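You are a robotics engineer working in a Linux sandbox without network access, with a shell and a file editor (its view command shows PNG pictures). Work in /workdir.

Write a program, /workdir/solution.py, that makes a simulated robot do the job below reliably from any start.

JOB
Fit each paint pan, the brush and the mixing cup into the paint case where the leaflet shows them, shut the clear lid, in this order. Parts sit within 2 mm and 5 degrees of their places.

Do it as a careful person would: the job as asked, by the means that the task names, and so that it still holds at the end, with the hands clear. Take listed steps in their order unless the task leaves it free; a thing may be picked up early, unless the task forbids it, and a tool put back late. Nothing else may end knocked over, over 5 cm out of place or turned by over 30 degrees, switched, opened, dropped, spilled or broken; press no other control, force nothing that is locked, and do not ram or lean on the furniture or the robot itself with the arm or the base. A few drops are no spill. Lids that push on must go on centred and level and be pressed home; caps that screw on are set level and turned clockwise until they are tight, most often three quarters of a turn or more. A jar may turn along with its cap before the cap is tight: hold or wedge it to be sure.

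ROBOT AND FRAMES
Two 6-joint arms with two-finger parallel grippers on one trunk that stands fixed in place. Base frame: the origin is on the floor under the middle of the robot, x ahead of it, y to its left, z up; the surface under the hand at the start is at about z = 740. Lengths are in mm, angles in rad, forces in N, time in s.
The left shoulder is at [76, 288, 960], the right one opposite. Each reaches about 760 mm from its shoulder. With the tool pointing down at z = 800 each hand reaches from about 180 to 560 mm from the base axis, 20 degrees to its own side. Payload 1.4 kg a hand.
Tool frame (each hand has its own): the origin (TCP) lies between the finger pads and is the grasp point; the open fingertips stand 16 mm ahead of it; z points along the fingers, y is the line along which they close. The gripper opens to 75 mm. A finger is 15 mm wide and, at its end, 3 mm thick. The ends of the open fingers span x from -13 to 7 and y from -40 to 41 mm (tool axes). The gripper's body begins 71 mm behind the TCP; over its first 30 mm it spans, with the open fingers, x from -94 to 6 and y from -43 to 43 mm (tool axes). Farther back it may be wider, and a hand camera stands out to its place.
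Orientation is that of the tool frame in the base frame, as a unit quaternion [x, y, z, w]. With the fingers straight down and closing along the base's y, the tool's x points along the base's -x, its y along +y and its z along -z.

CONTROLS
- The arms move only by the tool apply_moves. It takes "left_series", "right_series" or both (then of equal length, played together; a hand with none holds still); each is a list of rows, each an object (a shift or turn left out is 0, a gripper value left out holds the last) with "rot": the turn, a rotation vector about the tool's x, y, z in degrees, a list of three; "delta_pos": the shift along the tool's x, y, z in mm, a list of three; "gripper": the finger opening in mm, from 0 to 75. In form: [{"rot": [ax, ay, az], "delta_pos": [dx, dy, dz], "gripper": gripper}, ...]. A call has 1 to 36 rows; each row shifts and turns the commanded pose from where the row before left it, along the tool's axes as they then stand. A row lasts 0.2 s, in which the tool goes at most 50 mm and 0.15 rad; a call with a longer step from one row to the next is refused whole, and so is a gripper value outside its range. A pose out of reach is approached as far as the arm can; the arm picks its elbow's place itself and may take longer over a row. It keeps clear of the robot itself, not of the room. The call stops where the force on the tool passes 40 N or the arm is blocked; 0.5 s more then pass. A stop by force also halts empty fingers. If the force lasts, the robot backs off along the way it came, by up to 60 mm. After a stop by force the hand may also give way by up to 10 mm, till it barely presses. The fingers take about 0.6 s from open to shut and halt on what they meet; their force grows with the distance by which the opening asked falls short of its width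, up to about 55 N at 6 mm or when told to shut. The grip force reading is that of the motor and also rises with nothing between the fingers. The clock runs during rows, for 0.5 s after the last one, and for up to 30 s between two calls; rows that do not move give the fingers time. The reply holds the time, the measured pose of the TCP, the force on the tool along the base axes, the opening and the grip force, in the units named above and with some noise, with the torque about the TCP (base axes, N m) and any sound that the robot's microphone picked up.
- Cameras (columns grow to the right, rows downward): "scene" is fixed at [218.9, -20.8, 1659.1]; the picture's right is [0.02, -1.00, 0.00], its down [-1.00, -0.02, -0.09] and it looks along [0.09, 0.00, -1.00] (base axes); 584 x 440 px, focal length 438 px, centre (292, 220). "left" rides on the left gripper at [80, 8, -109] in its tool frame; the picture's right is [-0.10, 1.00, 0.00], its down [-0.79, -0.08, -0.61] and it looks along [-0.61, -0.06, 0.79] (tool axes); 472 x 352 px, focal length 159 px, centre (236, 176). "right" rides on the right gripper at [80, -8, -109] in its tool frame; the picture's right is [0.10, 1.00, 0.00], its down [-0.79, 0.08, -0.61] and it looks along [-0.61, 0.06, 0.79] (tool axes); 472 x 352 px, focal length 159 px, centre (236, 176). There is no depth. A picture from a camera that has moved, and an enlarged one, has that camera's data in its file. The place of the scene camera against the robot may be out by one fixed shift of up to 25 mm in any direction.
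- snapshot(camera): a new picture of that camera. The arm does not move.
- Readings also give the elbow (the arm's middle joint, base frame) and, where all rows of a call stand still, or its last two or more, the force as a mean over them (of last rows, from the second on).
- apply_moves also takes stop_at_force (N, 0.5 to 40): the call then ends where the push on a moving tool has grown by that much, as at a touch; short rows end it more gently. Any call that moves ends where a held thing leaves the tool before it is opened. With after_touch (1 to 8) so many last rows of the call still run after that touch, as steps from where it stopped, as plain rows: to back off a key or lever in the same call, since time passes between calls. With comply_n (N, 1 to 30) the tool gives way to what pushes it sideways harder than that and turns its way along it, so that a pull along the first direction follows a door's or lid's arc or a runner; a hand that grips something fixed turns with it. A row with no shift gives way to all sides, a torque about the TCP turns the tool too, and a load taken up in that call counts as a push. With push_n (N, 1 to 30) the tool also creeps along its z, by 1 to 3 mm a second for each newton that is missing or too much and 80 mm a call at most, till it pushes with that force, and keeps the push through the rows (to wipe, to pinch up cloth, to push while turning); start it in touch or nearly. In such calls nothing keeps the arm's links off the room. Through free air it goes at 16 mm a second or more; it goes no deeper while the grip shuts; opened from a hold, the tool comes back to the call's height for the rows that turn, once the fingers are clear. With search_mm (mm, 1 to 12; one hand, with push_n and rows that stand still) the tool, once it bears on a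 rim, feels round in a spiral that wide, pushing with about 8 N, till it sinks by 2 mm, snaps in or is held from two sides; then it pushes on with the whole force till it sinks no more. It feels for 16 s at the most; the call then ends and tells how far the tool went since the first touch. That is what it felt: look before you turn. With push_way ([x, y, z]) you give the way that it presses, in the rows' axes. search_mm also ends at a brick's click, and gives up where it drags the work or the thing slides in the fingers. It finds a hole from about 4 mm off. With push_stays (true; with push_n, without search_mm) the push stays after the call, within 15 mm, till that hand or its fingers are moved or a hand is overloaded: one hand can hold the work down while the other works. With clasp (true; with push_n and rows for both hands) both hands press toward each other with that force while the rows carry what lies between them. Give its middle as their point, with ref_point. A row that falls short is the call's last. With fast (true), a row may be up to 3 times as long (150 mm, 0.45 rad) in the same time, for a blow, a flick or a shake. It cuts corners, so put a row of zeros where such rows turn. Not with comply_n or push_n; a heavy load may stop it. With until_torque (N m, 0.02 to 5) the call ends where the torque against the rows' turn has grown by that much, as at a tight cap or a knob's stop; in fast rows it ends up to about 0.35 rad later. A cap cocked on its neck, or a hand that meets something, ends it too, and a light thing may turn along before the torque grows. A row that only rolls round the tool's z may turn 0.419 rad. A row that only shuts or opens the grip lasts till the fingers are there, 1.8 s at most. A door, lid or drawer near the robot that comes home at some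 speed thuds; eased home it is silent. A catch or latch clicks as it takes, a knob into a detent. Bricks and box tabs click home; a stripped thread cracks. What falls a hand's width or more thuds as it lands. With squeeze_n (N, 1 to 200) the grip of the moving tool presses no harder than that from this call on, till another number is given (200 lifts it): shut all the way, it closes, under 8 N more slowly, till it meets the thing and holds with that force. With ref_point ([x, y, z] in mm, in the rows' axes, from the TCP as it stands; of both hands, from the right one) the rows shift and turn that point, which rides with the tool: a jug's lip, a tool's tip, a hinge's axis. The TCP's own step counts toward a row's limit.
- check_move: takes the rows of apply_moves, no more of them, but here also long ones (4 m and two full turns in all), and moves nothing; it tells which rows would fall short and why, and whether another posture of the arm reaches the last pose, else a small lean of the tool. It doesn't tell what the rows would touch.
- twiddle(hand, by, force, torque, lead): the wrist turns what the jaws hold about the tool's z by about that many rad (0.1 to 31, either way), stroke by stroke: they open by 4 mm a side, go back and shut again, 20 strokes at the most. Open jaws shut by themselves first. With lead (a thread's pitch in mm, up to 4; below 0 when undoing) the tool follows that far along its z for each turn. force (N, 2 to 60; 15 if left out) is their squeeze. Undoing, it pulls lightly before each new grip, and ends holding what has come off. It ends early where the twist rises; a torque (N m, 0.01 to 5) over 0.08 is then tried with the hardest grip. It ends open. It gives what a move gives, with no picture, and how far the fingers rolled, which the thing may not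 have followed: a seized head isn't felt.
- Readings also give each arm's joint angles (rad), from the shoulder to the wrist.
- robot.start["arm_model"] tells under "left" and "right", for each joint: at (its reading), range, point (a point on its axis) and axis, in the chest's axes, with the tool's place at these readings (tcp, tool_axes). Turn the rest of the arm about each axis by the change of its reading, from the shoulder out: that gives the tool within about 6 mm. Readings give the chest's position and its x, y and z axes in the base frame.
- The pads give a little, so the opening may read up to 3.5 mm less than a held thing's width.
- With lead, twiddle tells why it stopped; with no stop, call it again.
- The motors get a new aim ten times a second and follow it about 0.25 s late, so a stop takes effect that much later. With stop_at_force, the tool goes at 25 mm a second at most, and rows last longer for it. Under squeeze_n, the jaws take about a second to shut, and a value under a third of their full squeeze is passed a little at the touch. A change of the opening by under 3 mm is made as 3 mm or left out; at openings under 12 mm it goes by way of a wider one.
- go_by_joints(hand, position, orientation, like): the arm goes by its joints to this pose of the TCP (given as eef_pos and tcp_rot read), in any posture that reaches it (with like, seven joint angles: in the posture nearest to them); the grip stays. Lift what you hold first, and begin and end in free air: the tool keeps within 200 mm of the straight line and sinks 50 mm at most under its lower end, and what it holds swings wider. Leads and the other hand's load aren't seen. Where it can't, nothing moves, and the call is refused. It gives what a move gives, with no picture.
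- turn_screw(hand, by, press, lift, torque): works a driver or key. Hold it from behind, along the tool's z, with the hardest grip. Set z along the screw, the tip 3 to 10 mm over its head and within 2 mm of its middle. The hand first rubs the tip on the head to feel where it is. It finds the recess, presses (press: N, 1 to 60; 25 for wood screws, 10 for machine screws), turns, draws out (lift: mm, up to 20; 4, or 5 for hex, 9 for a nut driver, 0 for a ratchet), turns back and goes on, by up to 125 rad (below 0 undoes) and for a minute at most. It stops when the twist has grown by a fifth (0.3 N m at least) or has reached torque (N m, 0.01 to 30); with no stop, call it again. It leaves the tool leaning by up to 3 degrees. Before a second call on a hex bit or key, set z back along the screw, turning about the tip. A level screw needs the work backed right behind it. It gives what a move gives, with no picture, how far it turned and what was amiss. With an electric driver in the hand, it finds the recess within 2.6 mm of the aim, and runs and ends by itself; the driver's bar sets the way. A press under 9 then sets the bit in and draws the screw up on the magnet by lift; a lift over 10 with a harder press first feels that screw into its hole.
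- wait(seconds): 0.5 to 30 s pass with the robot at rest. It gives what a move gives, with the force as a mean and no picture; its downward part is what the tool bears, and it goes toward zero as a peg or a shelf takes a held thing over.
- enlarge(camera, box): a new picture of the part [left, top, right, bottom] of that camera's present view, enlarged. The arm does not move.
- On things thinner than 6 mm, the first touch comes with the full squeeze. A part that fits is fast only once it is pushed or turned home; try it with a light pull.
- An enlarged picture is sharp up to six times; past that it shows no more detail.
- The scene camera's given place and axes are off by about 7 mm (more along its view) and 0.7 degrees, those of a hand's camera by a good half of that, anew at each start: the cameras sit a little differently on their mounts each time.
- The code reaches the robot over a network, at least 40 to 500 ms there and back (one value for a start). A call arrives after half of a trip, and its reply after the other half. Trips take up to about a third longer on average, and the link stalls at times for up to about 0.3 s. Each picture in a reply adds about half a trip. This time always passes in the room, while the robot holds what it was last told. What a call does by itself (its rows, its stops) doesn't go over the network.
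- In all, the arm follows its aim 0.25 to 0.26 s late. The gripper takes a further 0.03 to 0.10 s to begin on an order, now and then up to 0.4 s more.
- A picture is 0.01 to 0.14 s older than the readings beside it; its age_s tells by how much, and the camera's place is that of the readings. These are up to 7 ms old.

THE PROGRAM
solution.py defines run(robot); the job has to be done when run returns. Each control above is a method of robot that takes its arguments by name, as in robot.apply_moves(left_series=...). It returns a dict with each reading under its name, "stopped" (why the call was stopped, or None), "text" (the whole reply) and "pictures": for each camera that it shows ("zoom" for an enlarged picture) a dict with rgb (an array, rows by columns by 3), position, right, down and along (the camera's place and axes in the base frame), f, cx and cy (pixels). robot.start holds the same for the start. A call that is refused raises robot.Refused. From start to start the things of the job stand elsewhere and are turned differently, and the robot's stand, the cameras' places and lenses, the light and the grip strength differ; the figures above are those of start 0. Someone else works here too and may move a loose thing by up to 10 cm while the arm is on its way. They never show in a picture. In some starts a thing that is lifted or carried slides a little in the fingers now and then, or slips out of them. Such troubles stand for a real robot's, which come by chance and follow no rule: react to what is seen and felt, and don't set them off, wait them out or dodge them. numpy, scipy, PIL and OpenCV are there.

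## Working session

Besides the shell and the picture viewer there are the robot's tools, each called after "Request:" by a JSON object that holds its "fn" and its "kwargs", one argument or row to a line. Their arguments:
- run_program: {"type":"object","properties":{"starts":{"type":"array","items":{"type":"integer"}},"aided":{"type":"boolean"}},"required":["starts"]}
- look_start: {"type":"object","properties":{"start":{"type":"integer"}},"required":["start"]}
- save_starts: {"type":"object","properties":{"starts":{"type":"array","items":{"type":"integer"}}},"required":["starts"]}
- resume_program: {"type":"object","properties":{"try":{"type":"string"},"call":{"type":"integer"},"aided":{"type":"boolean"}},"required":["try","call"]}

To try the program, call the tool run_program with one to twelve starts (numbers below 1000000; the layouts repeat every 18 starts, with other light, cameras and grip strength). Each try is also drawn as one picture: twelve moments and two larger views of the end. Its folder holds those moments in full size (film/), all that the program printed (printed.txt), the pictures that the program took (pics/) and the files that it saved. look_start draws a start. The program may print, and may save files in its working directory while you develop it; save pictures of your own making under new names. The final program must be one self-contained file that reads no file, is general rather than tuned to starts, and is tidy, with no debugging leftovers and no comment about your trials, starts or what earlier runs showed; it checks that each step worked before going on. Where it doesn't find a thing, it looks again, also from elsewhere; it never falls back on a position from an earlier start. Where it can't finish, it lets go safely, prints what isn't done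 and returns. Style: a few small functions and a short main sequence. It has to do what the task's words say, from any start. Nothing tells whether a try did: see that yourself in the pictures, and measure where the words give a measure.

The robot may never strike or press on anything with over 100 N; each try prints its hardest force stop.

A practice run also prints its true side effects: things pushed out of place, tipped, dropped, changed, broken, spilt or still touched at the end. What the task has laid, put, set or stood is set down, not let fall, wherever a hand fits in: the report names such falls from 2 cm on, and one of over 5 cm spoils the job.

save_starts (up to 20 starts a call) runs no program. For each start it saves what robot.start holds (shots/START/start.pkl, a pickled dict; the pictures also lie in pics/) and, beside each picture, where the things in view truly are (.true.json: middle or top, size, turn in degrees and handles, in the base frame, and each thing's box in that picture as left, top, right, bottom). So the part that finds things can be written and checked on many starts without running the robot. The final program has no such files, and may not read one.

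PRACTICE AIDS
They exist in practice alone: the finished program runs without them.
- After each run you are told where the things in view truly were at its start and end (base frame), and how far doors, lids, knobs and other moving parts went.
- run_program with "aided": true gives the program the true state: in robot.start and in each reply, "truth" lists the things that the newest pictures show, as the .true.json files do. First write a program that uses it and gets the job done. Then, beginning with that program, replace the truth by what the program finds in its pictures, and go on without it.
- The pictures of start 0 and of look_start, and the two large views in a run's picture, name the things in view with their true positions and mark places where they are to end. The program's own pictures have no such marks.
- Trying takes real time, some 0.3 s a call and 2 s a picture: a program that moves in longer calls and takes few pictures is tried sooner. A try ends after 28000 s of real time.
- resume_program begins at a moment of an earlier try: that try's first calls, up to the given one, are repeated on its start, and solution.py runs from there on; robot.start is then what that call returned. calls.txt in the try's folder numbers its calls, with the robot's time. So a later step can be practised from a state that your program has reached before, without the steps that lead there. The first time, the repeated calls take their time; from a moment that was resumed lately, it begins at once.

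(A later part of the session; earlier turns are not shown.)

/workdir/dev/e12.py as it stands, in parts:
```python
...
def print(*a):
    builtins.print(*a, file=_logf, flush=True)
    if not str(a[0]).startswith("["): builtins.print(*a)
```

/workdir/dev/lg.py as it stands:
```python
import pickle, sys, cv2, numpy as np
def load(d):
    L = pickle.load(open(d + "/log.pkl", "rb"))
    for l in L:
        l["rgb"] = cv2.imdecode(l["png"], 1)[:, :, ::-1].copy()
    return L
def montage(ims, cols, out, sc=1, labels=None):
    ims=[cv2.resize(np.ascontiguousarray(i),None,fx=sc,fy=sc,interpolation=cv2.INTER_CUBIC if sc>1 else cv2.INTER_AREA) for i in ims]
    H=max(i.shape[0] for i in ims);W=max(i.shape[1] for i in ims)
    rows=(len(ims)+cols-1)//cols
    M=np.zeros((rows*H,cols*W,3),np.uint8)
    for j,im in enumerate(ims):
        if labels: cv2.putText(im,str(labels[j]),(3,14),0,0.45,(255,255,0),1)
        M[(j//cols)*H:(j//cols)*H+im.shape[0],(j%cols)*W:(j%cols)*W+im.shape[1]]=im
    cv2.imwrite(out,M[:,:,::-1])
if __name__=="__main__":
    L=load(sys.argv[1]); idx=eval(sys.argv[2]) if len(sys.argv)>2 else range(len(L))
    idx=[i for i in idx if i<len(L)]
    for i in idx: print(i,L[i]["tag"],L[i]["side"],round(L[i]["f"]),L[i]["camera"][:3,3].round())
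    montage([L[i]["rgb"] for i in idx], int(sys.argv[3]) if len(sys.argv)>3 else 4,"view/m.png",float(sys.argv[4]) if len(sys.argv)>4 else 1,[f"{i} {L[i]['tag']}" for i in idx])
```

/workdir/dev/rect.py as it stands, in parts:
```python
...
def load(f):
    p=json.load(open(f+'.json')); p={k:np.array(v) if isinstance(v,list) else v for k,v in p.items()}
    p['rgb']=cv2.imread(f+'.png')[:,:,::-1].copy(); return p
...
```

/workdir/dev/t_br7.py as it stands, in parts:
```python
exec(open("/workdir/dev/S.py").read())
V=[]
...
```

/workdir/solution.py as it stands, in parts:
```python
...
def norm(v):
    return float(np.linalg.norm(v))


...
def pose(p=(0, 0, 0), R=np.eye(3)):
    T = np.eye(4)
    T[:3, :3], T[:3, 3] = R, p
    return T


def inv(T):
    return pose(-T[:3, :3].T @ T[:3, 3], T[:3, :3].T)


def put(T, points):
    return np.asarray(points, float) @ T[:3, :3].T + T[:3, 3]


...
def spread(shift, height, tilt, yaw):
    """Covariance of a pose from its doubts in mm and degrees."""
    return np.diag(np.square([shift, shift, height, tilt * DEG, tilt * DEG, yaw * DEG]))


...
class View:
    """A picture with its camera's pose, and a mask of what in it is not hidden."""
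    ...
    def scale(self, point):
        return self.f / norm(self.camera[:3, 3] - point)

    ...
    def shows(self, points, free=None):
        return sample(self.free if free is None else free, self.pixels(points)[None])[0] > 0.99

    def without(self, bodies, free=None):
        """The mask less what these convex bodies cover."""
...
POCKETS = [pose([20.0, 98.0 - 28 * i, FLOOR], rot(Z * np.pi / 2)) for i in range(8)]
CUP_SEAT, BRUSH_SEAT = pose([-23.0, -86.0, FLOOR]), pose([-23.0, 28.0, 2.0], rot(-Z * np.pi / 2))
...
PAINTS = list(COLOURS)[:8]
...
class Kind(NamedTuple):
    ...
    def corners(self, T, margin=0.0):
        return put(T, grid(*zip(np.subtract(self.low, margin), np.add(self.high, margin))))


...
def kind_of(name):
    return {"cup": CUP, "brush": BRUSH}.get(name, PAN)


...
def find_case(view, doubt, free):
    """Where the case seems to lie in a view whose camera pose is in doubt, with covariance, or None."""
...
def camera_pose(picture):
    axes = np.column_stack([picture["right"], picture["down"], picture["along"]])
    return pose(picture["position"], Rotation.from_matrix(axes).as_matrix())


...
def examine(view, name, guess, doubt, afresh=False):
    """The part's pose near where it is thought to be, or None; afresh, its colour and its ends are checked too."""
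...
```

Request:
{"fn": "run_program", "kwargs": {
  "starts": [90,91,92,93,94,95,96,97,101]
}}

```text
start 90: the program ran to its end; ended at 1035 s after 451 calls; force stops 0; side effects: none; picture: runs/036_start90/film.png
truly, at the start (base frame, mm): red paint pan middle [510.0, -63.0, 747.0], turned -46.0 degrees; orange paint pan middle [537.0, 52.0, 747.0], turned -134.0 degrees; yellow paint pan middle [312.0, -233.0, 747.0], turned 64.0 degrees; green paint pan middle [301.0, 242.0, 747.0], turned 61.0 degrees; blue paint pan middle [512.0, 174.0, 747.0], turned -106.0 degrees; purple paint pan middle [322.0, -61.0, 747.0], turned 155.0 degrees; brown paint pan middle [231.0, -43.0, 747.0], turned 94.0 degrees; black paint pan middle [260.0, 80.0, 747.0], turned 101.0 degrees; paint brush middle [274.0, -171.0, 746.0], turned 177.0 degrees; mixing cup middle [522.0, -199.0, 748.0], turned 110.0 degrees; clear lid middle [501.0, 0.0, 787.0], turned to 130.0 degrees (shut 0.0, open 130.0); paint case middle [415.0, 0.0, 749.0], turned -90.0 degrees; leaflet middle [684.0, 0.0, 873.0], turned -90.0 degrees
truly, at the end (base frame, mm): red paint pan middle [434.0, 97.0, 756.0], turned -90.0 degrees; orange paint pan middle [434.0, 69.0, 756.0], turned -90.0 degrees; yellow paint pan middle [434.0, 41.0, 756.0], turned 90.0 degrees; green paint pan middle [434.0, 13.0, 756.0], turned -90.0 degrees; blue paint pan middle [435.0, -15.0, 756.0], turned 90.0 degrees; purple paint pan middle [434.0, -43.0, 756.0], turned 90.0 degrees; brown paint pan middle [434.0, -71.0, 756.0], turned 90.0 degrees; black paint pan middle [434.0, -99.0, 756.0], turned 90.0 degrees; paint brush middle [392.0, 29.0, 758.0], turned -90.0 degrees; mixing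 cup middle [391.0, -87.0, 757.0], turned 173.0 degrees; clear lid middle [413.0, 0.0, 765.0], turned to -0.0 degrees (shut 0.0, open 130.0)
truly, parts that move: clear lid turns from 0 (shut) to 130 (open) degrees: 130 at the start, -0 to 130 on the way, -0 at the end
Done: all parts are in their places and the lid is shut.

start 91: the program ran to its end; ended at 1077 s after 452 calls; force stops 0; side effects: none; picture: runs/036_start91/film.png
truly, at the start (base frame, mm): red paint pan middle [436.0, -264.0, 747.0], turned 178.0 degrees; orange paint pan middle [519.0, 155.0, 747.0], turned -94.0 degrees; yellow paint pan middle [213.0, -135.0, 747.0], turned 44.0 degrees; green paint pan middle [531.0, 86.0, 747.0], turned -81.0 degrees; blue paint pan middle [329.0, 19.0, 747.0], turned -52.0 degrees; purple paint pan middle [309.0, -270.0, 747.0], turned -70.0 degrees; brown paint pan middle [418.0, 214.0, 747.0], turned -103.0 degrees; black paint pan middle [254.0, 18.0, 747.0], turned 4.0 degrees; paint brush middle [430.0, -372.0, 746.0], turned 175.0 degrees; mixing cup middle [300.0, -165.0, 748.0], turned -140.0 degrees; clear lid middle [501.0, -50.0, 787.0], turned to 130.0 degrees (shut 0.0, open 130.0); paint case middle [415.0, -50.0, 749.0], turned -90.0 degrees; leaflet middle [680.0, 42.0, 873.0], turned -91.0 degrees
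truly, at the end (base frame, mm): red paint pan middle [434.0, 47.0, 756.0], turned 90.0 degrees; orange paint pan middle [435.0, 20.0, 756.0], turned -90.0 degrees; yellow paint pan middle [434.0, -9.0, 756.0], turned 90.0 degrees; green paint pan middle [435.0, -37.0, 756.0], turned 90.0 degrees; blue paint pan middle [434.0, -64.0, 756.0], turned -90.0 degrees; purple paint pan middle [434.0, -92.0, 756.0], turned 90.0 degrees; brown paint pan middle [434.0, -121.0, 756.0], turned -91.0 degrees; black paint pan middle [435.0, -148.0, 756.0], turned -90.0 degrees; paint brush middle [392.0, -22.0, 758.0], turned -90.0 degrees; mixing cup middle [391.0, -136.0, 757.0], turned -180.0 degrees; clear lid middle [414.0, -51.0, 765.0], turned to -0.0 degrees (shut 0.0, open 130.0); paint case middle [414.0, -51.0, 749.0], turned -90.0 degrees
truly, parts that move: clear lid turns from 0 (shut) to 130 (open) degrees: 130 at the start, -0 to 130 on the way, -0 at the end
Trying again: the lid's label is not in sight.
Done: all parts are in their places and the lid is shut.

start 92: the program ran to its end; ended at 1223 s after 543 calls; force stops 0; side effects: none; picture: runs/036_start92/film.png
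truly, at the start (base frame, mm): red paint pan middle [228.0, 178.0, 747.0], turned 28.0 degrees; orange paint pan middle [367.0, 303.0, 747.0], turned 79.0 degrees; yellow paint pan middle [508.0, -58.0, 747.0], turned -94.0 degrees; green paint pan middle [283.0, 266.0, 747.0], turned 55.0 degrees; blue paint pan middle [488.0, 371.0, 747.0], turned -43.0 degrees; purple paint pan middle [379.0, -191.0, 747.0], turned 147.0 degrees; brown paint pan middle [213.0, 8.0, 747.0], turned 60.0 degrees; black paint pan middle [354.0, 450.0, 747.0], turned -80.0 degrees; paint brush middle [231.0, 427.0, 746.0], turned 112.0 degrees; mixing cup middle [318.0, -161.0, 748.0], turned 64.0 degrees; clear lid middle [501.0, 100.0, 787.0], turned to 130.0 degrees (shut 0.0, open 130.0); paint case middle [415.0, 100.0, 749.0], turned -90.0 degrees; leaflet middle [684.0, 100.0, 873.0], turned -90.0 degrees
truly, at the end (base frame, mm): red paint pan middle [435.0, 197.0, 756.0], turned -90.0 degrees; orange paint pan middle [435.0, 169.0, 756.0], turned -90.0 degrees; yellow paint pan middle [434.0, 141.0, 756.0], turned -90.0 degrees; green paint pan middle [434.0, 113.0, 756.0], turned -90.0 degrees; blue paint pan middle [435.0, 85.0, 756.0], turned -90.0 degrees; purple paint pan middle [435.0, 57.0, 756.0], turned 90.0 degrees; brown paint pan middle [434.0, 29.0, 756.0], turned 90.0 degrees; black paint pan middle [435.0, 1.0, 756.0], turned 90.0 degrees; paint brush middle [391.0, 127.0, 758.0], turned -90.0 degrees; mixing cup middle [391.0, 13.0, 757.0], turned 24.0 degrees; clear lid middle [414.0, 99.0, 765.0], turned to -0.0 degrees (shut 0.0, open 130.0); paint case middle [414.0, 99.0, 749.0], turned -90.0 degrees
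truly, parts that move: clear lid turns from 0 (shut) to 130 (open) degrees: 130 at the start, -0 to 130 on the way, -0 at the end
Done: all parts are in their places and the lid is shut.

start 93: the program ran to its end; ended at 1198 s after 494 calls; force stops 0; side effects: none; picture: runs/036_start93/film.png
truly, at the start (base frame, mm): red paint pan middle [676.0, -118.0, 747.0], turned -171.0 degrees; orange paint pan middle [560.0, 370.0, 747.0], turned -172.0 degrees; yellow paint pan middle [338.0, -68.0, 747.0], turned 4.0 degrees; green paint pan middle [498.0, 310.0, 747.0], turned 92.0 degrees; blue paint pan middle [348.0, 272.0, 747.0], turned 53.0 degrees; purple paint pan middle [400.0, -109.0, 747.0], turned 35.0 degrees; brown paint pan middle [314.0, 164.0, 747.0], turned -82.0 degrees; black paint pan middle [390.0, 354.0, 747.0], turned -149.0 degrees; paint brush middle [461.0, -179.0, 746.0], turned 80.0 degrees; mixing cup middle [308.0, -222.0, 748.0], turned -74.0 degrees; clear lid middle [551.0, 100.0, 787.0], turned to 130.0 degrees (shut 0.0, open 130.0); paint case middle [465.0, 100.0, 749.0], turned -90.0 degrees; leaflet middle [708.0, 190.0, 873.0], turned -88.0 degrees
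truly, at the end (base frame, mm): red paint pan middle [485.0, 198.0, 756.0], turned -90.0 degrees; orange paint pan middle [485.0, 170.0, 756.0], turned 90.0 degrees; yellow paint pan middle [485.0, 141.0, 756.0], turned -91.0 degrees; green paint pan middle [485.0, 113.0, 756.0], turned -90.0 degrees; blue paint pan middle [485.0, 85.0, 756.0], turned -90.0 degrees; purple paint pan middle [485.0, 57.0, 756.0], turned -90.0 degrees; brown paint pan middle [485.0, 30.0, 756.0], turned -90.0 degrees; black paint pan middle [485.0, 1.0, 756.0], turned 90.0 degrees; paint brush middle [442.0, 127.0, 758.0], turned -90.0 degrees; mixing cup middle [441.0, 14.0, 757.0], turned -134.0 degrees; clear lid middle [464.0, 100.0, 765.0], turned to -0.0 degrees (shut 0.0, open 130.0); paint case middle [465.0, 100.0, 749.0], turned -90.0 degrees
truly, parts that move: clear lid turns from 0 (shut) to 130 (open) degrees: 130 at the start, -0 to 130 on the way, -0 at the end
Done: all parts are in their places and the lid is shut.

start 94: the program ran to its end; ended at 830 s after 354 calls; force stops 0; side effects: none; picture: runs/036_start94/film.png
truly, at the start (base frame, mm): red paint pan middle [415.0, -240.0, 747.0], turned -28.0 degrees; orange paint pan middle [346.0, 118.0, 747.0], turned -9.0 degrees; yellow paint pan middle [402.0, -176.0, 747.0], turned -44.0 degrees; green paint pan middle [382.0, 26.0, 747.0], turned 139.0 degrees; blue paint pan middle [309.0, 211.0, 747.0], turned 37.0 degrees; purple paint pan middle [477.0, -303.0, 747.0], turned 7.0 degrees; brown paint pan middle [465.0, 193.0, 747.0], turned 41.0 degrees; black paint pan middle [397.0, 361.0, 747.0], turned -126.0 degrees; paint brush middle [572.0, -205.0, 746.0],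 turned 84.0 degrees; mixing cup middle [272.0, -121.0, 748.0], turned 94.0 degrees; clear lid middle [551.0, 0.0, 787.0], turned to 130.0 degrees (shut 0.0, open 130.0); paint case middle [465.0, 0.0, 749.0], turned -90.0 degrees
truly, at the end (base frame, mm): red paint pan middle [485.0, 97.0, 756.0], turned -90.0 degrees; orange paint pan middle [485.0, 70.0, 756.0], turned -90.0 degrees; yellow paint pan middle [485.0, 41.0, 756.0], turned -90.0 degrees; green paint pan middle [484.0, 14.0, 756.0], turned 90.0 degrees; blue paint pan middle [484.0, -14.0, 756.0], turned -90.0 degrees; purple paint pan middle [485.0, -42.0, 756.0], turned 90.0 degrees; brown paint pan middle [485.0, -70.0, 756.0], turned -90.0 degrees; black paint pan middle [485.0, -98.0, 756.0], turned 90.0 degrees; paint brush middle [442.0, 27.0, 758.0], turned -90.0 degrees; mixing cup middle [441.0, -86.0, 757.0], turned 44.0 degrees; clear lid middle [464.0, -1.0, 765.0], turned to -0.0 degrees (shut 0.0, open 130.0)
truly, parts that move: clear lid turns from 0 (shut) to 130 (open) degrees: 130 at the start, -0 to 130 on the way, -0 at the end
Done: all parts are in their places and the lid is shut.

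start 95: the program ran to its end; ended at 1137 s after 450 calls; force stops 0; side effects: none; picture: runs/036_start95/film.png
truly, at the start (base frame, mm): red paint pan middle [338.0, -190.0, 747.0], turned -169.0 degrees; orange paint pan middle [285.0, 299.0, 747.0], turned 119.0 degrees; yellow paint pan middle [461.0, -303.0, 747.0], turned 62.0 degrees; green paint pan middle [566.0, 20.0, 747.0], turned 171.0 degrees; blue paint pan middle [536.0, 287.0, 747.0], turned -50.0 degrees; purple paint pan middle [594.0, -80.0, 747.0], turned -57.0 degrees; brown paint pan middle [343.0, 97.0, 747.0], turned 169.0 degrees; black paint pan middle [379.0, 173.0, 747.0], turned 90.0 degrees; paint brush middle [504.0, 199.0, 746.0], turned 176.0 degrees; mixing cup middle [450.0, -216.0, 748.0], turned 144.0 degrees; clear lid middle [551.0, 0.0, 787.0], turned to 130.0 degrees (shut 0.0, open 130.0); paint case middle [465.0, 0.0, 749.0], turned -90.0 degrees; leaflet middle [734.0, 0.0, 873.0], turned -90.0 degrees
truly, at the end (base frame, mm): red paint pan middle [484.0, 98.0, 756.0], turned -90.0 degrees; orange paint pan middle [484.0, 70.0, 756.0], turned 90.0 degrees; yellow paint pan middle [484.0, 42.0, 756.0], turned -90.0 degrees; green paint pan middle [485.0, 14.0, 756.0], turned -90.0 degrees; blue paint pan middle [485.0, -14.0, 756.0], turned -90.0 degrees; purple paint pan middle [485.0, -41.0, 756.0], turned -90.0 degrees; brown paint pan middle [484.0, -69.0, 756.0], turned -90.0 degrees; black paint pan middle [485.0, -98.0, 756.0], turned 90.0 degrees; paint brush middle [442.0, 28.0, 758.0], turned -90.0 degrees; mixing cup middle [441.0, -86.0, 757.0], turned -177.0 degrees; clear lid middle [464.0, 0.0, 765.0], turned to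 -0.0 degrees (shut 0.0, open 130.0)
truly, parts that move: clear lid turns from 0 (shut) to 130 (open) degrees: 130 at the start, -0 to 130 on the way, -0 at the end
Done: all parts are in their places and the lid is shut.

start 96: the program ran to its end; ended at 1253 s after 513 calls; force stops 0; side effects: none; picture: runs/036_start96/film.png
truly, at the start (base frame, mm): red paint pan middle [336.0, -126.0, 747.0], turned 61.0 degrees; orange paint pan middle [371.0, 318.0, 747.0], turned -157.0 degrees; yellow paint pan middle [579.0, -67.0, 747.0], turned 177.0 degrees; green paint pan middle [478.0, 382.0, 747.0], turned -74.0 degrees; blue paint pan middle [490.0, 312.0, 747.0], turned 42.0 degrees; purple paint pan middle [418.0, -235.0, 747.0], turned -34.0 degrees; brown paint pan middle [346.0, 208.0, 747.0], turned -119.0 degrees; black paint pan middle [548.0, 334.0, 747.0], turned 51.0 degrees; paint brush middle [406.0, -92.0, 746.0], turned -86.0 degrees; mixing cup middle [472.0, -154.0, 748.0], turned 121.0 degrees; clear lid middle [601.0, 100.0, 787.0], turned to 130.0 degrees (shut 0.0, open 130.0)
truly, at the end (base frame, mm): red paint pan middle [535.0, 198.0, 756.0], turned 90.0 degrees; orange paint pan middle [535.0, 170.0, 756.0], turned 90.0 degrees; yellow paint pan middle [535.0, 142.0, 756.0], turned 90.0 degrees; green paint pan middle [535.0, 114.0, 756.0], turned -90.0 degrees; blue paint pan middle [535.0, 86.0, 756.0], turned -90.0 degrees; purple paint pan middle [535.0, 58.0, 756.0], turned -90.0 degrees; brown paint pan middle [535.0, 30.0, 756.0], turned 90.0 degrees; black paint pan middle [535.0, 2.0, 756.0], turned -90.0 degrees; paint brush middle [491.0, 128.0, 758.0], turned -90.0 degrees; mixing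 cup middle [492.0, 14.0, 757.0], turned 128.0 degrees; clear lid middle [514.0, 100.0, 765.0], turned to -0.0 degrees (shut 0.0, open 130.0); paint case middle [515.0, 100.0, 749.0], turned -90.0 degrees
truly, parts that move: clear lid turns from 0 (shut) to 130 (open) degrees: 130 at the start, -0 to 130 on the way, -0 at the end
Done: all parts are in their places and the lid is shut.

start 97: the program ran to its end; ended at 961 s after 430 calls; force stops 0; side effects: none; picture: runs/036_start97/film.png
truly, at the start (base frame, mm): red paint pan middle [260.0, 117.0, 747.0], turned -9.0 degrees; orange paint pan middle [360.0, 260.0, 747.0], turned -128.0 degrees; yellow paint pan middle [367.0, -9.0, 747.0], turned 75.0 degrees; green paint pan middle [513.0, 416.0, 747.0], turned -36.0 degrees; blue paint pan middle [570.0, 381.0, 747.0], turned 8.0 degrees; purple paint pan middle [458.0, -143.0, 747.0], turned 122.0 degrees; brown paint pan middle [371.0, 436.0, 747.0], turned -169.0 degrees; black paint pan middle [436.0, 299.0, 747.0], turned 25.0 degrees; paint brush middle [347.0, 375.0, 746.0], turned -166.0 degrees; mixing cup middle [672.0, -130.0, 748.0], turned -179.0 degrees; clear lid middle [551.0, 100.0, 787.0], turned to 130.0 degrees (shut 0.0, open 130.0); paint case middle [465.0, 100.0, 749.0], turned -90.0 degrees; leaflet middle [714.0, 199.0, 873.0], turned -89.0 degrees
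truly, at the end (base frame, mm): red paint pan middle [484.0, 197.0, 756.0], turned 90.0 degrees; orange paint pan middle [484.0, 170.0, 756.0], turned 90.0 degrees; yellow paint pan middle [485.0, 141.0, 756.0], turned 90.0 degrees; green paint pan middle [484.0, 114.0, 756.0], turned -90.0 degrees; blue paint pan middle [484.0, 86.0, 756.0], turned -90.0 degrees; purple paint pan middle [485.0, 58.0, 756.0], turned 90.0 degrees; brown paint pan middle [484.0, 29.0, 756.0], turned 90.0 degrees; black paint pan middle [485.0, 1.0, 756.0], turned -90.0 degrees; paint brush middle [442.0, 127.0, 758.0], turned -90.0 degrees; mixing cup middle [441.0, 13.0, 757.0], turned -156.0 degrees; clear lid middle [464.0, 99.0, 765.0], turned to -0.0 degrees (shut 0.0, open 130.0); paint case middle [464.0, 99.0, 749.0], turned -90.0 degrees
truly, parts that move: clear lid turns from 0 (shut) to 130 (open) degrees: 130 at the start, -0 to 130 on the way, -0 at the end
Done: all parts are in their places and the lid is shut.

start 101: the program ran to its end; ended at 1031 s after 440 calls; force stops 0; side effects: none; picture: runs/036_start101/film.png
truly, at the start (base frame, mm): red paint pan middle [475.0, -245.0, 747.0], turned 2.0 degrees; orange paint pan middle [271.0, 298.0, 747.0], turned -95.0 degrees; yellow paint pan middle [326.0, -32.0, 747.0], turned 60.0 degrees; green paint pan middle [476.0, 129.0, 747.0], turned -31.0 degrees; blue paint pan middle [320.0, 115.0, 747.0], turned -163.0 degrees; purple paint pan middle [519.0, -172.0, 747.0], turned -8.0 degrees; brown paint pan middle [287.0, 220.0, 747.0], turned -75.0 degrees; black paint pan middle [542.0, 281.0, 747.0], turned -142.0 degrees; paint brush middle [309.0, -349.0, 746.0],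 turned 82.0 degrees; mixing cup middle [309.0, -168.0, 748.0], turned -179.0 degrees; clear lid middle [501.0, -50.0, 787.0], turned to 130.0 degrees (shut 0.0, open 130.0); paint case middle [415.0, -50.0, 749.0], turned -90.0 degrees; leaflet middle [684.0, -50.0, 873.0], turned -90.0 degrees
truly, at the end (base frame, mm): red paint pan middle [435.0, 47.0, 756.0], turned -90.0 degrees; orange paint pan middle [434.0, 20.0, 756.0], turned 90.0 degrees; yellow paint pan middle [435.0, -8.0, 756.0], turned -90.0 degrees; green paint pan middle [435.0, -36.0, 756.0], turned -90.0 degrees; blue paint pan middle [434.0, -64.0, 756.0], turned 90.0 degrees; purple paint pan middle [435.0, -92.0, 756.0], turned 90.0 degrees; brown paint pan middle [435.0, -120.0, 756.0], turned -90.0 degrees; black paint pan middle [434.0, -148.0, 756.0], turned 90.0 degrees; paint brush middle [391.0, -22.0, 758.0], turned -90.0 degrees; mixing cup middle [391.0, -136.0, 757.0], turned 143.0 degrees; clear lid middle [414.0, -50.0, 765.0], turned to -0.0 degrees (shut 0.0, open 130.0); paint case middle [414.0, -50.0, 749.0], turned -90.0 degrees
truly, parts that move: clear lid turns from 0 (shut) to 130 (open) degrees: 130 at the start, -0 to 130 on the way, -0 at the end
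Done: all parts are in their places and the lid is shut.
```

Request:
{"fn": "run_program", "kwargs": {
  "starts": [98,99,100,102,103,104,105,106,107]
}}

```text
start 98: the program ran to its end; ended at 1112 s after 472 calls; force stops 0; side effects: none; picture: runs/037_start98/film.png
truly, at the start (base frame, mm): red paint pan middle [471.0, -209.0, 747.0], turned -151.0 degrees; orange paint pan middle [340.0, 222.0, 747.0], turned -85.0 degrees; yellow paint pan middle [367.0, -271.0, 747.0], turned -174.0 degrees; green paint pan middle [225.0, 319.0, 747.0], turned -36.0 degrees; blue paint pan middle [348.0, 454.0, 747.0], turned -120.0 degrees; purple paint pan middle [224.0, 64.0, 747.0], turned 0.0 degrees; brown paint pan middle [210.0, 220.0, 747.0], turned -40.0 degrees; black paint pan middle [326.0, 363.0, 747.0], turned -90.0 degrees; paint brush middle [440.0, 293.0, 746.0], turned -60.0 degrees; mixing cup middle [289.0, -169.0, 748.0], turned 97.0 degrees; clear lid middle [501.0, 50.0, 787.0], turned to 130.0 degrees (shut 0.0, open 130.0); paint case middle [415.0, 50.0, 749.0], turned -90.0 degrees; leaflet middle [646.0, 99.0, 873.0], turned -91.0 degrees
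truly, at the end (base frame, mm): red paint pan middle [434.0, 147.0, 756.0], turned 90.0 degrees; orange paint pan middle [434.0, 120.0, 756.0], turned -90.0 degrees; yellow paint pan middle [434.0, 92.0, 756.0], turned 90.0 degrees; green paint pan middle [434.0, 63.0, 756.0], turned 90.0 degrees; blue paint pan middle [434.0, 35.0, 756.0], turned 90.0 degrees; purple paint pan middle [434.0, 8.0, 756.0], turned 90.0 degrees; brown paint pan middle [434.0, -21.0, 756.0], turned 90.0 degrees; black paint pan middle [434.0, -49.0, 756.0], turned 90.0 degrees; paint brush middle [392.0, 78.0, 758.0], turned -90.0 degrees; mixing cup middle [391.0, -37.0, 757.0], turned 70.0 degrees; clear lid middle [414.0, 49.0, 765.0], turned to 0.0 degrees (shut 0.0, open 130.0); paint case middle [415.0, 49.0, 749.0], turned -90.0 degrees
truly, parts that move: clear lid turns from 0 (shut) to 130 (open) degrees: 130 at the start, 0 to 130 on the way, 0 at the end
Done: all parts are in their places and the lid is shut.

start 99: the program ran to its end; ended at 937 s after 401 calls; force stops 0; side effects: none; picture: runs/037_start99/film.png
truly, at the start (base frame, mm): red paint pan middle [324.0, -91.0, 747.0], turned 38.0 degrees; orange paint pan middle [361.0, 424.0, 747.0], turned -52.0 degrees; yellow paint pan middle [309.0, -206.0, 747.0], turned 171.0 degrees; green paint pan middle [621.0, 367.0, 747.0], turned 112.0 degrees; blue paint pan middle [382.0, -12.0, 747.0], turned 173.0 degrees; purple paint pan middle [472.0, -193.0, 747.0], turned 68.0 degrees; brown paint pan middle [467.0, 259.0, 747.0], turned -10.0 degrees; black paint pan middle [375.0, 119.0, 747.0], turned -122.0 degrees; paint brush middle [279.0, 118.0, 746.0], turned -119.0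 degrees; mixing cup middle [373.0, 51.0, 748.0], turned 133.0 degrees; clear lid middle [551.0, 50.0, 787.0], turned to 130.0 degrees (shut 0.0, open 130.0); paint case middle [465.0, 50.0, 749.0], turned -90.0 degrees; leaflet middle [665.0, 30.0, 873.0], turned -99.0 degrees
truly, at the end (base frame, mm): red paint pan middle [485.0, 147.0, 756.0], turned 90.0 degrees; orange paint pan middle [484.0, 120.0, 756.0], turned -90.0 degrees; yellow paint pan middle [485.0, 92.0, 756.0], turned 90.0 degrees; green paint pan middle [485.0, 63.0, 756.0], turned -90.0 degrees; blue paint pan middle [485.0, 36.0, 756.0], turned 90.0 degrees; purple paint pan middle [484.0, 8.0, 756.0], turned 90.0 degrees; brown paint pan middle [485.0, -21.0, 756.0], turned -90.0 degrees; black paint pan middle [485.0, -49.0, 756.0], turned 90.0 degrees; paint brush middle [442.0, 78.0, 758.0], turned -90.0 degrees; mixing cup middle [441.0, -36.0, 757.0], turned 123.0 degrees; clear lid middle [464.0, 49.0, 765.0], turned to -0.0 degrees (shut 0.0, open 130.0)
truly, parts that move: clear lid turns from 0 (shut) to 130 (open) degrees: 130 at the start, -0 to 130 on the way, -0 at the end
Done: all parts are in their places and the lid is shut.

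start 100: the program ran to its end; ended at 839 s after 356 calls; force stops 0; side effects: none; picture: runs/037_start100/film.png
truly, at the start (base frame, mm): red paint pan middle [370.0, -3.0, 747.0], turned -177.0 degrees; orange paint pan middle [483.0, 336.0, 747.0], turned -148.0 degrees; yellow paint pan middle [310.0, -103.0, 747.0], turned -5.0 degrees; green paint pan middle [282.0, 312.0, 747.0], turned -27.0 degrees; blue paint pan middle [305.0, 175.0, 747.0], turned -154.0 degrees; purple paint pan middle [406.0, -227.0, 747.0], turned 74.0 degrees; brown paint pan middle [290.0, 76.0, 747.0], turned 98.0 degrees; black paint pan middle [380.0, 231.0, 747.0], turned 81.0 degrees; paint brush middle [429.0, 378.0, 746.0], turned -55.0 degrees; mixing cup middle [566.0, -96.0, 748.0], turned -67.0 degrees; clear lid middle [551.0, 50.0, 787.0], turned to 130.0 degrees (shut 0.0, open 130.0); paint case middle [465.0, 50.0, 749.0], turned -90.0 degrees
truly, at the end (base frame, mm): red paint pan middle [484.0, 148.0, 756.0], turned 90.0 degrees; orange paint pan middle [484.0, 120.0, 756.0], turned 90.0 degrees; yellow paint pan middle [484.0, 92.0, 756.0], turned -90.0 degrees; green paint pan middle [484.0, 64.0, 756.0], turned -90.0 degrees; blue paint pan middle [484.0, 36.0, 756.0], turned 90.0 degrees; purple paint pan middle [484.0, 8.0, 756.0], turned 90.0 degrees; brown paint pan middle [484.0, -20.0, 756.0], turned 90.0 degrees; black paint pan middle [484.0, -48.0, 756.0], turned 90.0 degrees; paint brush middle [441.0, 78.0, 758.0], turned -90.0 degrees; mixing cup middle [441.0, -36.0, 757.0], turned -56.0 degrees; clear lid middle [464.0, 50.0, 765.0], turned to -0.0 degrees (shut 0.0, open 130.0); paint case middle [464.0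, 50.0, 749.0], turned -90.0 degrees
truly, parts that move: clear lid turns from 0 (shut) to 130 (open) degrees: 130 at the start, -0 to 130 on the way, -0 at the end
Done: all parts are in their places and the lid is shut.

start 102: the program ran to its end; ended at 896 s after 410 calls; force stops 0; side effects: none; picture: runs/037_start102/film.png
truly, at the start (base frame, mm): red paint pan middle [616.0, -98.0, 747.0], turned -161.0 degrees; orange paint pan middle [335.0, 327.0, 747.0], turned -50.0 degrees; yellow paint pan middle [280.0, -157.0, 747.0], turned 168.0 degrees; green paint pan middle [436.0, 464.0, 747.0], turned -153.0 degrees; blue paint pan middle [328.0, 255.0, 747.0], turned -172.0 degrees; purple paint pan middle [312.0, -89.0, 747.0], turned 137.0 degrees; brown paint pan middle [493.0, 281.0, 747.0], turned -2.0 degrees; black paint pan middle [334.0, 173.0, 747.0], turned -48.0 degrees; paint brush middle [262.0, 198.0, 746.0], turned 93.0 degrees; mixing cup middle [462.0, -112.0, 748.0], turned -74.0 degrees; clear lid middle [551.0, 100.0, 787.0], turned to 130.0 degrees (shut 0.0, open 130.0); paint case middle [465.0, 100.0, 749.0], turned -90.0 degrees; leaflet middle [706.0, 179.0, 873.0], turned -97.0 degrees
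truly, at the end (base frame, mm): red paint pan middle [485.0, 199.0, 756.0], turned 90.0 degrees; orange paint pan middle [485.0, 171.0, 756.0], turned -90.0 degrees; yellow paint pan middle [485.0, 142.0, 756.0], turned 90.0 degrees; green paint pan middle [485.0, 115.0, 756.0], turned 90.0 degrees; blue paint pan middle [484.0, 86.0, 756.0], turned 90.0 degrees; purple paint pan middle [485.0, 59.0, 756.0], turned 90.0 degrees; brown paint pan middle [485.0, 31.0, 756.0], turned -90.0 degrees; black paint pan middle [484.0, 3.0, 756.0], turned -90.0 degrees; paint brush middle [442.0, 129.0, 758.0], turned -90.0 degrees; mixing cup middle [441.0, 15.0, 757.0], turned -67.0 degrees; clear lid middle [464.0, 101.0, 765.0], turned to -0.0 degrees (shut 0.0, open 130.0); paint case middle [464.0, 101.0, 749.0], turned -90.0 degrees
truly, parts that move: clear lid turns from 0 (shut) to 130 (open) degrees: 130 at the start, -0 to 130 on the way, -0 at the end
Done: all parts are in their places and the lid is shut.

start 103: the program ran to its end; ended at 951 s after 403 calls; force stops 0; side effects: none; picture: runs/037_start103/film.png
truly, at the start (base frame, mm): red paint pan middle [269.0, 57.0, 747.0], turned 9.0 degrees; orange paint pan middle [542.0, 111.0, 747.0], turned -50.0 degrees; yellow paint pan middle [448.0, -236.0, 747.0], turned 6.0 degrees; green paint pan middle [416.0, 324.0, 747.0], turned -33.0 degrees; blue paint pan middle [403.0, 243.0, 747.0], turned 121.0 degrees; purple paint pan middle [370.0, -336.0, 747.0], turned -85.0 degrees; brown paint pan middle [265.0, 218.0, 747.0], turned 96.0 degrees; black paint pan middle [572.0, 254.0, 747.0], turned -8.0 degrees; paint brush middle [263.0, 147.0, 746.0], turned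 156.0 degrees; mixing cup middle [348.0, -233.0, 748.0], turned 28.0 degrees; clear lid middle [501.0, 0.0, 787.0], turned to 130.0 degrees (shut 0.0, open 130.0); paint case middle [415.0, 0.0, 749.0], turned -90.0 degrees; leaflet middle [684.0, 0.0, 873.0], turned -90.0 degrees
truly, at the end (base frame, mm): red paint pan middle [435.0, 98.0, 756.0], turned 90.0 degrees; orange paint pan middle [435.0, 70.0, 756.0], turned -90.0 degrees; yellow paint pan middle [435.0, 42.0, 756.0], turned 90.0 degrees; green paint pan middle [435.0, 14.0, 756.0], turned -90.0 degrees; blue paint pan middle [434.0, -14.0, 756.0], turned 90.0 degrees; purple paint pan middle [435.0, -43.0, 756.0], turned 91.0 degrees; brown paint pan middle [434.0, -70.0, 756.0], turned 90.0 degrees; black paint pan middle [435.0, -98.0, 756.0], turned -90.0 degrees; paint brush middle [391.0, 28.0, 758.0], turned -90.0 degrees; mixing cup middle [391.0, -86.0, 757.0], turned 3.0 degrees; clear lid middle [414.0, -1.0, 765.0], turned to -0.0 degrees (shut 0.0, open 130.0)
truly, parts that move: clear lid turns from 0 (shut) to 130 (open) degrees: 130 at the start, -0 to 130 on the way, -0 at the end
Done: all parts are in their places and the lid is shut.

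start 104: the program ran to its end; ended at 935 s after 387 calls; force stops 0; side effects: none; picture: runs/037_start104/film.png
truly, at the start (base frame, mm): red paint pan middle [305.0, -52.0, 747.0], turned 31.0 degrees; orange paint pan middle [250.0, 296.0, 747.0], turned 83.0 degrees; yellow paint pan middle [425.0, -205.0, 747.0], turned -85.0 degrees; green paint pan middle [332.0, 160.0, 747.0], turned -80.0 degrees; blue paint pan middle [225.0, 180.0, 747.0], turned -57.0 degrees; purple paint pan middle [327.0, 20.0, 747.0], turned 162.0 degrees; brown paint pan middle [540.0, 340.0, 747.0], turned -22.0 degrees; black paint pan middle [487.0, 339.0, 747.0], turned -78.0 degrees; paint brush middle [297.0, -183.0, 746.0], turned -105.0 degrees; mixing cup middle [372.0, -139.0, 748.0], turned 2.0 degrees; clear lid middle [501.0, 100.0, 787.0], turned to 130.0 degrees (shut 0.0, open 130.0); paint case middle [415.0, 100.0, 749.0], turned -90.0 degrees; leaflet middle [621.0, -29.0, 873.0], turned -101.0 degrees
truly, at the end (base frame, mm): red paint pan middle [435.0, 198.0, 756.0], turned 90.0 degrees; orange paint pan middle [435.0, 170.0, 756.0], turned -90.0 degrees; yellow paint pan middle [435.0, 142.0, 756.0], turned -90.0 degrees; green paint pan middle [435.0, 115.0, 756.0], turned -90.0 degrees; blue paint pan middle [435.0, 87.0, 756.0], turned -90.0 degrees; purple paint pan middle [435.0, 59.0, 756.0], turned 90.0 degrees; brown paint pan middle [435.0, 30.0, 756.0], turned -90.0 degrees; black paint pan middle [434.0, 3.0, 756.0], turned -90.0 degrees; paint brush middle [391.0, 129.0, 758.0], turned -90.0 degrees; mixing cup middle [391.0, 15.0, 757.0], turned -54.0 degrees; clear lid middle [414.0, 101.0, 765.0], turned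 to -0.0 degrees (shut 0.0, open 130.0); paint case middle [415.0, 101.0, 749.0], turned -90.0 degrees
truly, parts that move: clear lid turns from 0 (shut) to 130 (open) degrees: 130 at the start, -0 to 130 on the way, -0 at the end
Done: all parts are in their places and the lid is shut.

start 105: the program ran to its end; ended at 941 s after 421 calls; force stops 0; side effects: none; picture: runs/037_start105/film.png
truly, at the start (base frame, mm): red paint pan middle [425.0, -189.0, 747.0], turned -162.0 degrees; orange paint pan middle [358.0, 406.0, 747.0], turned 133.0 degrees; yellow paint pan middle [438.0, -109.0, 747.0], turned 90.0 degrees; green paint pan middle [464.0, 288.0, 747.0], turned -108.0 degrees; blue paint pan middle [357.0, 195.0, 747.0], turned -133.0 degrees; purple paint pan middle [564.0, -149.0, 747.0], turned 76.0 degrees; brown paint pan middle [523.0, 386.0, 747.0], turned 33.0 degrees; black paint pan middle [270.0, 51.0, 747.0], turned 26.0 degrees; paint brush middle [316.0, -159.0, 746.0], turned -122.0 degrees; mixing cup middle [327.0, -26.0, 748.0], turned 164.0 degrees; clear lid middle [551.0, 100.0, 787.0], turned to 130.0 degrees (shut 0.0, open 130.0); paint case middle [465.0, 100.0, 749.0], turned -90.0 degrees
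truly, at the end (base frame, mm): red paint pan middle [484.0, 198.0, 756.0], turned -90.0 degrees; orange paint pan middle [484.0, 170.0, 756.0], turned 90.0 degrees; yellow paint pan middle [484.0, 142.0, 756.0], turned 90.0 degrees; green paint pan middle [484.0, 114.0, 756.0], turned 90.0 degrees; blue paint pan middle [484.0, 86.0, 756.0], turned 90.0 degrees; purple paint pan middle [484.0, 58.0, 756.0], turned 90.0 degrees; brown paint pan middle [484.0, 30.0, 756.0], turned -90.0 degrees; black paint pan middle [484.0, 2.0, 756.0], turned 90.0 degrees; paint brush middle [441.0, 129.0, 758.0], turned -90.0 degrees; mixing cup middle [441.0, 14.0, 757.0], turned 176.0 degrees; clear lid middle [464.0, 100.0, 765.0], turned to 0.0 degrees (shut 0.0, open 130.0); paint case middle [465.0, 100.0, 749.0], turned -90.0 degrees
truly, parts that move: clear lid turns from 0 (shut) to 130 (open) degrees: 130 at the start, 0 to 130 on the way, 0 at the end
Done: all parts are in their places and the lid is shut.

start 106: the program ran to its end; ended at 985 s after 434 calls; force stops 0; side effects: none; picture: runs/037_start106/film.png
truly, at the start (base frame, mm): red paint pan middle [408.0, -188.0, 747.0], turned -31.0 degrees; orange paint pan middle [399.0, 209.0, 747.0], turned 142.0 degrees; yellow paint pan middle [339.0, 116.0, 747.0], turned 130.0 degrees; green paint pan middle [374.0, 31.0, 747.0], turned -151.0 degrees; blue paint pan middle [470.0, 208.0, 747.0], turned 80.0 degrees; purple paint pan middle [254.0, -19.0, 747.0], turned -109.0 degrees; brown paint pan middle [276.0, 219.0, 747.0], turned -28.0 degrees; black paint pan middle [570.0, 383.0, 747.0], turned -175.0 degrees; paint brush middle [315.0, -193.0, 746.0], turned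 70.0 degrees; mixing cup middle [491.0, -221.0, 748.0], turned 14.0 degrees; clear lid middle [551.0, 0.0, 787.0], turned to 130.0 degrees (shut 0.0, open 130.0); paint case middle [465.0, 0.0, 749.0], turned -90.0 degrees
truly, at the end (base frame, mm): red paint pan middle [485.0, 98.0, 756.0], turned -90.0 degrees; orange paint pan middle [485.0, 70.0, 756.0], turned 90.0 degrees; yellow paint pan middle [485.0, 42.0, 756.0], turned 90.0 degrees; green paint pan middle [485.0, 14.0, 756.0], turned 90.0 degrees; blue paint pan middle [485.0, -14.0, 756.0], turned 90.0 degrees; purple paint pan middle [484.0, -42.0, 756.0], turned -90.0 degrees; brown paint pan middle [484.0, -70.0, 756.0], turned -90.0 degrees; black paint pan middle [485.0, -98.0, 756.0], turned 89.0 degrees; paint brush middle [441.0, 28.0, 758.0], turned -90.0 degrees; mixing cup middle [441.0, -86.0, 757.0], turned 41.0 degrees; clear lid middle [464.0, 0.0, 765.0], turned to -0.0 degrees (shut 0.0, open 130.0)
truly, parts that move: clear lid turns from 0 (shut) to 130 (open) degrees: 130 at the start, -0 to 130 on the way, -0 at the end
Done: all parts are in their places and the lid is shut.

start 107: the program ran to its end; ended at 1146 s after 465 calls; force stops 1, the hardest at 40 N; side effects: none; picture: runs/037_start107/film.png
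truly, at the start (base frame, mm): red paint pan middle [633.0, -203.0, 747.0], turned 163.0 degrees; orange paint pan middle [415.0, 197.0, 747.0], turned -80.0 degrees; yellow paint pan middle [486.0, -123.0, 747.0], turned 175.0 degrees; green paint pan middle [602.0, 303.0, 747.0], turned 25.0 degrees; blue paint pan middle [429.0, 371.0, 747.0], turned 100.0 degrees; purple paint pan middle [389.0, 3.0, 747.0], turned -86.0 degrees; brown paint pan middle [518.0, 291.0, 747.0], turned 49.0 degrees; black paint pan middle [481.0, 165.0, 747.0], turned 45.0 degrees; paint brush middle [428.0, 283.0, 746.0], turned -35.0 degrees; mixing cup middle [718.0, -247.0, 748.0], turned 65.0 degrees; clear lid middle [651.0, 100.0, 787.0], turned to 130.0 degrees (shut 0.0, open 130.0); paint case middle [565.0, 100.0, 749.0], turned -90.0 degrees; leaflet middle [774.0, 185.0, 873.0], turned -94.0 degrees
truly, at the end (base frame, mm): red paint pan middle [586.0, 198.0, 756.0], turned -90.0 degrees; orange paint pan middle [586.0, 169.0, 756.0], turned 90.0 degrees; yellow paint pan middle [586.0, 142.0, 756.0], turned 90.0 degrees; green paint pan middle [586.0, 114.0, 756.0], turned -90.0 degrees; blue paint pan middle [586.0, 85.0, 756.0], turned -90.0 degrees; purple paint pan middle [585.0, 57.0, 756.0], turned -90.0 degrees; brown paint pan middle [586.0, 29.0, 756.0], turned 90.0 degrees; black paint pan middle [585.0, 1.0, 756.0], turned 90.0 degrees; paint brush middle [543.0, 128.0, 758.0], turned -90.0 degrees; mixing cup middle [543.0, 14.0, 757.0], turned 85.0 degrees; clear lid middle [565.0, 100.0, 765.0], turned to -0.0 degrees (shut 0.0, open 130.0)
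truly, parts that move: clear lid turns from 0 (shut) to 130 (open) degrees: 130 at the start, -0 to 130 on the way, -0 at the end
Trying again: the left arm was stopped: stopped in row 7 (left hand): the force on the tool passed its limit at 40 N (the readings are from after the stop); the commanded pose is now the measured one.
Done: all parts are in their places and the lid is shut.
```

```bash
cd /workdir && cat > dev/t_fin.py <<'E'
exec(open("/workdir/dev/S.py").read())
from PIL import Image
C=[(415,0),(415,-50),(415,100),(465,100),(465,0),(465,0),(515,100),(465,100),(415,50),(465,50),(465,50),(415,-50),(465,100),(415,0),(415,100),(465,100),(465,0),(565,100)]
seats={**dict(zip(PAINTS,POCKETS)),"brush":BRUSH_SEAT,"cup":CUP_SEAT}
r=sys.argv[1]; s=int(r.split("start")[1]); o=np.array([*C[s%18],756.]); out=[]; corr={}
for f in sorted(glob.glob(r+"/pics/*.png"))[-34:]:
    p=json.load(open(f[:-3]+"json")); p["rgb"]=np.array(Image.open(f).convert("RGB")); key=tuple(np.round(np.array(p["position"])/3))
    v=View(p,pose(-o)@camera_pose(p))
    if "zoom" not in f or not v.shows(put(BRUSH_SEAT,[[75,0,0],[-40,0,0]])).all() or v.scale(BRUSH_SEAT[:3,3])>1.8: continue
    c=find_case(v,spread(10,8,3,3),v.free)
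    if not c: continue
    v.camera=inv(c[0])@v.camera
    c=find_case(v,spread(1.2,1.2,1,0.5),v.without([kind_of(n).corners(T,1.0) for n,T in seats.items()]))
    if not c: continue
    v.camera=inv(c[0])@v.camera
    T=examine(v,"brush",BRUSH_SEAT,spread(1.5,2,3,2))
    if T is not None: m=T[:3,3]-BRUSH_SEAT[:3,3]; out.append(f"{f[-12:-9]}: ({m[0]:+.1f},{m[1]:+.1f}) {norm(m):.1f}")
print(s," | ".join(out))
E
ls -d runs/03[67]_* | xargs -P 4 -n 1 python dev/t_fin.py | sort -n; md5sum solution.py runs/036_start90/solution.py
```

```text
90 
91 
92 568: (-0.3,-0.7) 0.8
93 
94 
95 473: (+0.2,-0.9) 1.0
96 476: (-0.6,+0.3) 0.7 | 538: (-0.6,+22.2) 22.2
97 
98 
99 377: (+0.2,+0.9) 0.9
100 
101 
102 
103 
104 
105 
106 
107 
ef5878c3b811295e398f1cd7708a305b  solution.py
ef5878c3b811295e398f1cd7708a305b  runs/036_start90/solution.py
```

```bash
cd /workdir && md5sum solution.py && cat src/[0-9]_*.py | md5sum && ls runs | tail -22 && ls runs/037_start107 && cat runs/037_start107/printed.txt | tail -40 && grep -n -i "stop" runs/037_start107/calls.txt | head -40
```

```text
ef5878c3b811295e398f1cd7708a305b  solution.py
ef5878c3b811295e398f1cd7708a305b  -
033_start85
033_start89
034_start17
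035_start17
036_start101
036_start90
036_start91
036_start92
036_start93
036_start94
036_start95
036_start96
036_start97
037_start100
037_start102
037_start103
037_start104
037_start105
037_start106
037_start107
037_start98
037_start99
calls.txt
film
film.png
pics
printed.txt
solution.py
Trying again: the left arm was stopped: stopped in row 7 (left hand): the force on the tool passed its limit at 40 N (the readings are from after the stop); the commanded pose is now the measured one.
Done: all parts are in their places and the lid is shut.
```

```bash
cd /workdir && cat dev/t_fin.py && wc -l src/*.py
```

```text
exec(open("/workdir/dev/S.py").read())
from PIL import Image
C=[(415,0),(415,-50),(415,100),(465,100),(465,0),(465,0),(515,100),(465,100),(415,50),(465,50),(465,50),(415,-50),(465,100),(415,0),(415,100),(465,100),(465,0),(565,100)]
seats={**dict(zip(PAINTS,POCKETS)),"brush":BRUSH_SEAT,"cup":CUP_SEAT}
r=sys.argv[1]; s=int(r.split("start")[1]); o=np.array([*C[s%18],756.]); out=[]; corr={}
for f in sorted(glob.glob(r+"/pics/*.png"))[-34:]:
    p=json.load(open(f[:-3]+"json")); p["rgb"]=np.array(Image.open(f).convert("RGB")); key=tuple(np.round(np.array(p["position"])/3))
    v=View(p,pose(-o)@camera_pose(p))
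    if "zoom" not in f or not v.shows(put(BRUSH_SEAT,[[75,0,0],[-40,0,0]])).all() or v.scale(BRUSH_SEAT[:3,3])>1.8: continue
    c=find_case(v,spread(10,8,3,3),v.free)
    if not c: continue
    v.camera=inv(c[0])@v.camera
    c=find_case(v,spread(1.2,1.2,1,0.5),v.without([kind_of(n).corners(T,1.0) for n,T in seats.items()]))
    if not c: continue
    v.camera=inv(c[0])@v.camera
    T=examine(v,"brush",BRUSH_SEAT,spread(1.5,2,3,2))
    if T is not None: m=T[:3,3]-BRUSH_SEAT[:3,3]; out.append(f"{f[-12:-9]}: ({m[0]:+.1f},{m[1]:+.1f}) {norm(m):.1f}")
print(s," | ".join(out))
  142 src/1_geometry.py
  121 src/2_views.py
  259 src/3_things.py
  258 src/4_arm.py
  197 src/5_bench.py
   93 src/6_survey.py
  260 src/7_job.py
  185 src/8_lid.py
 1515 total
```

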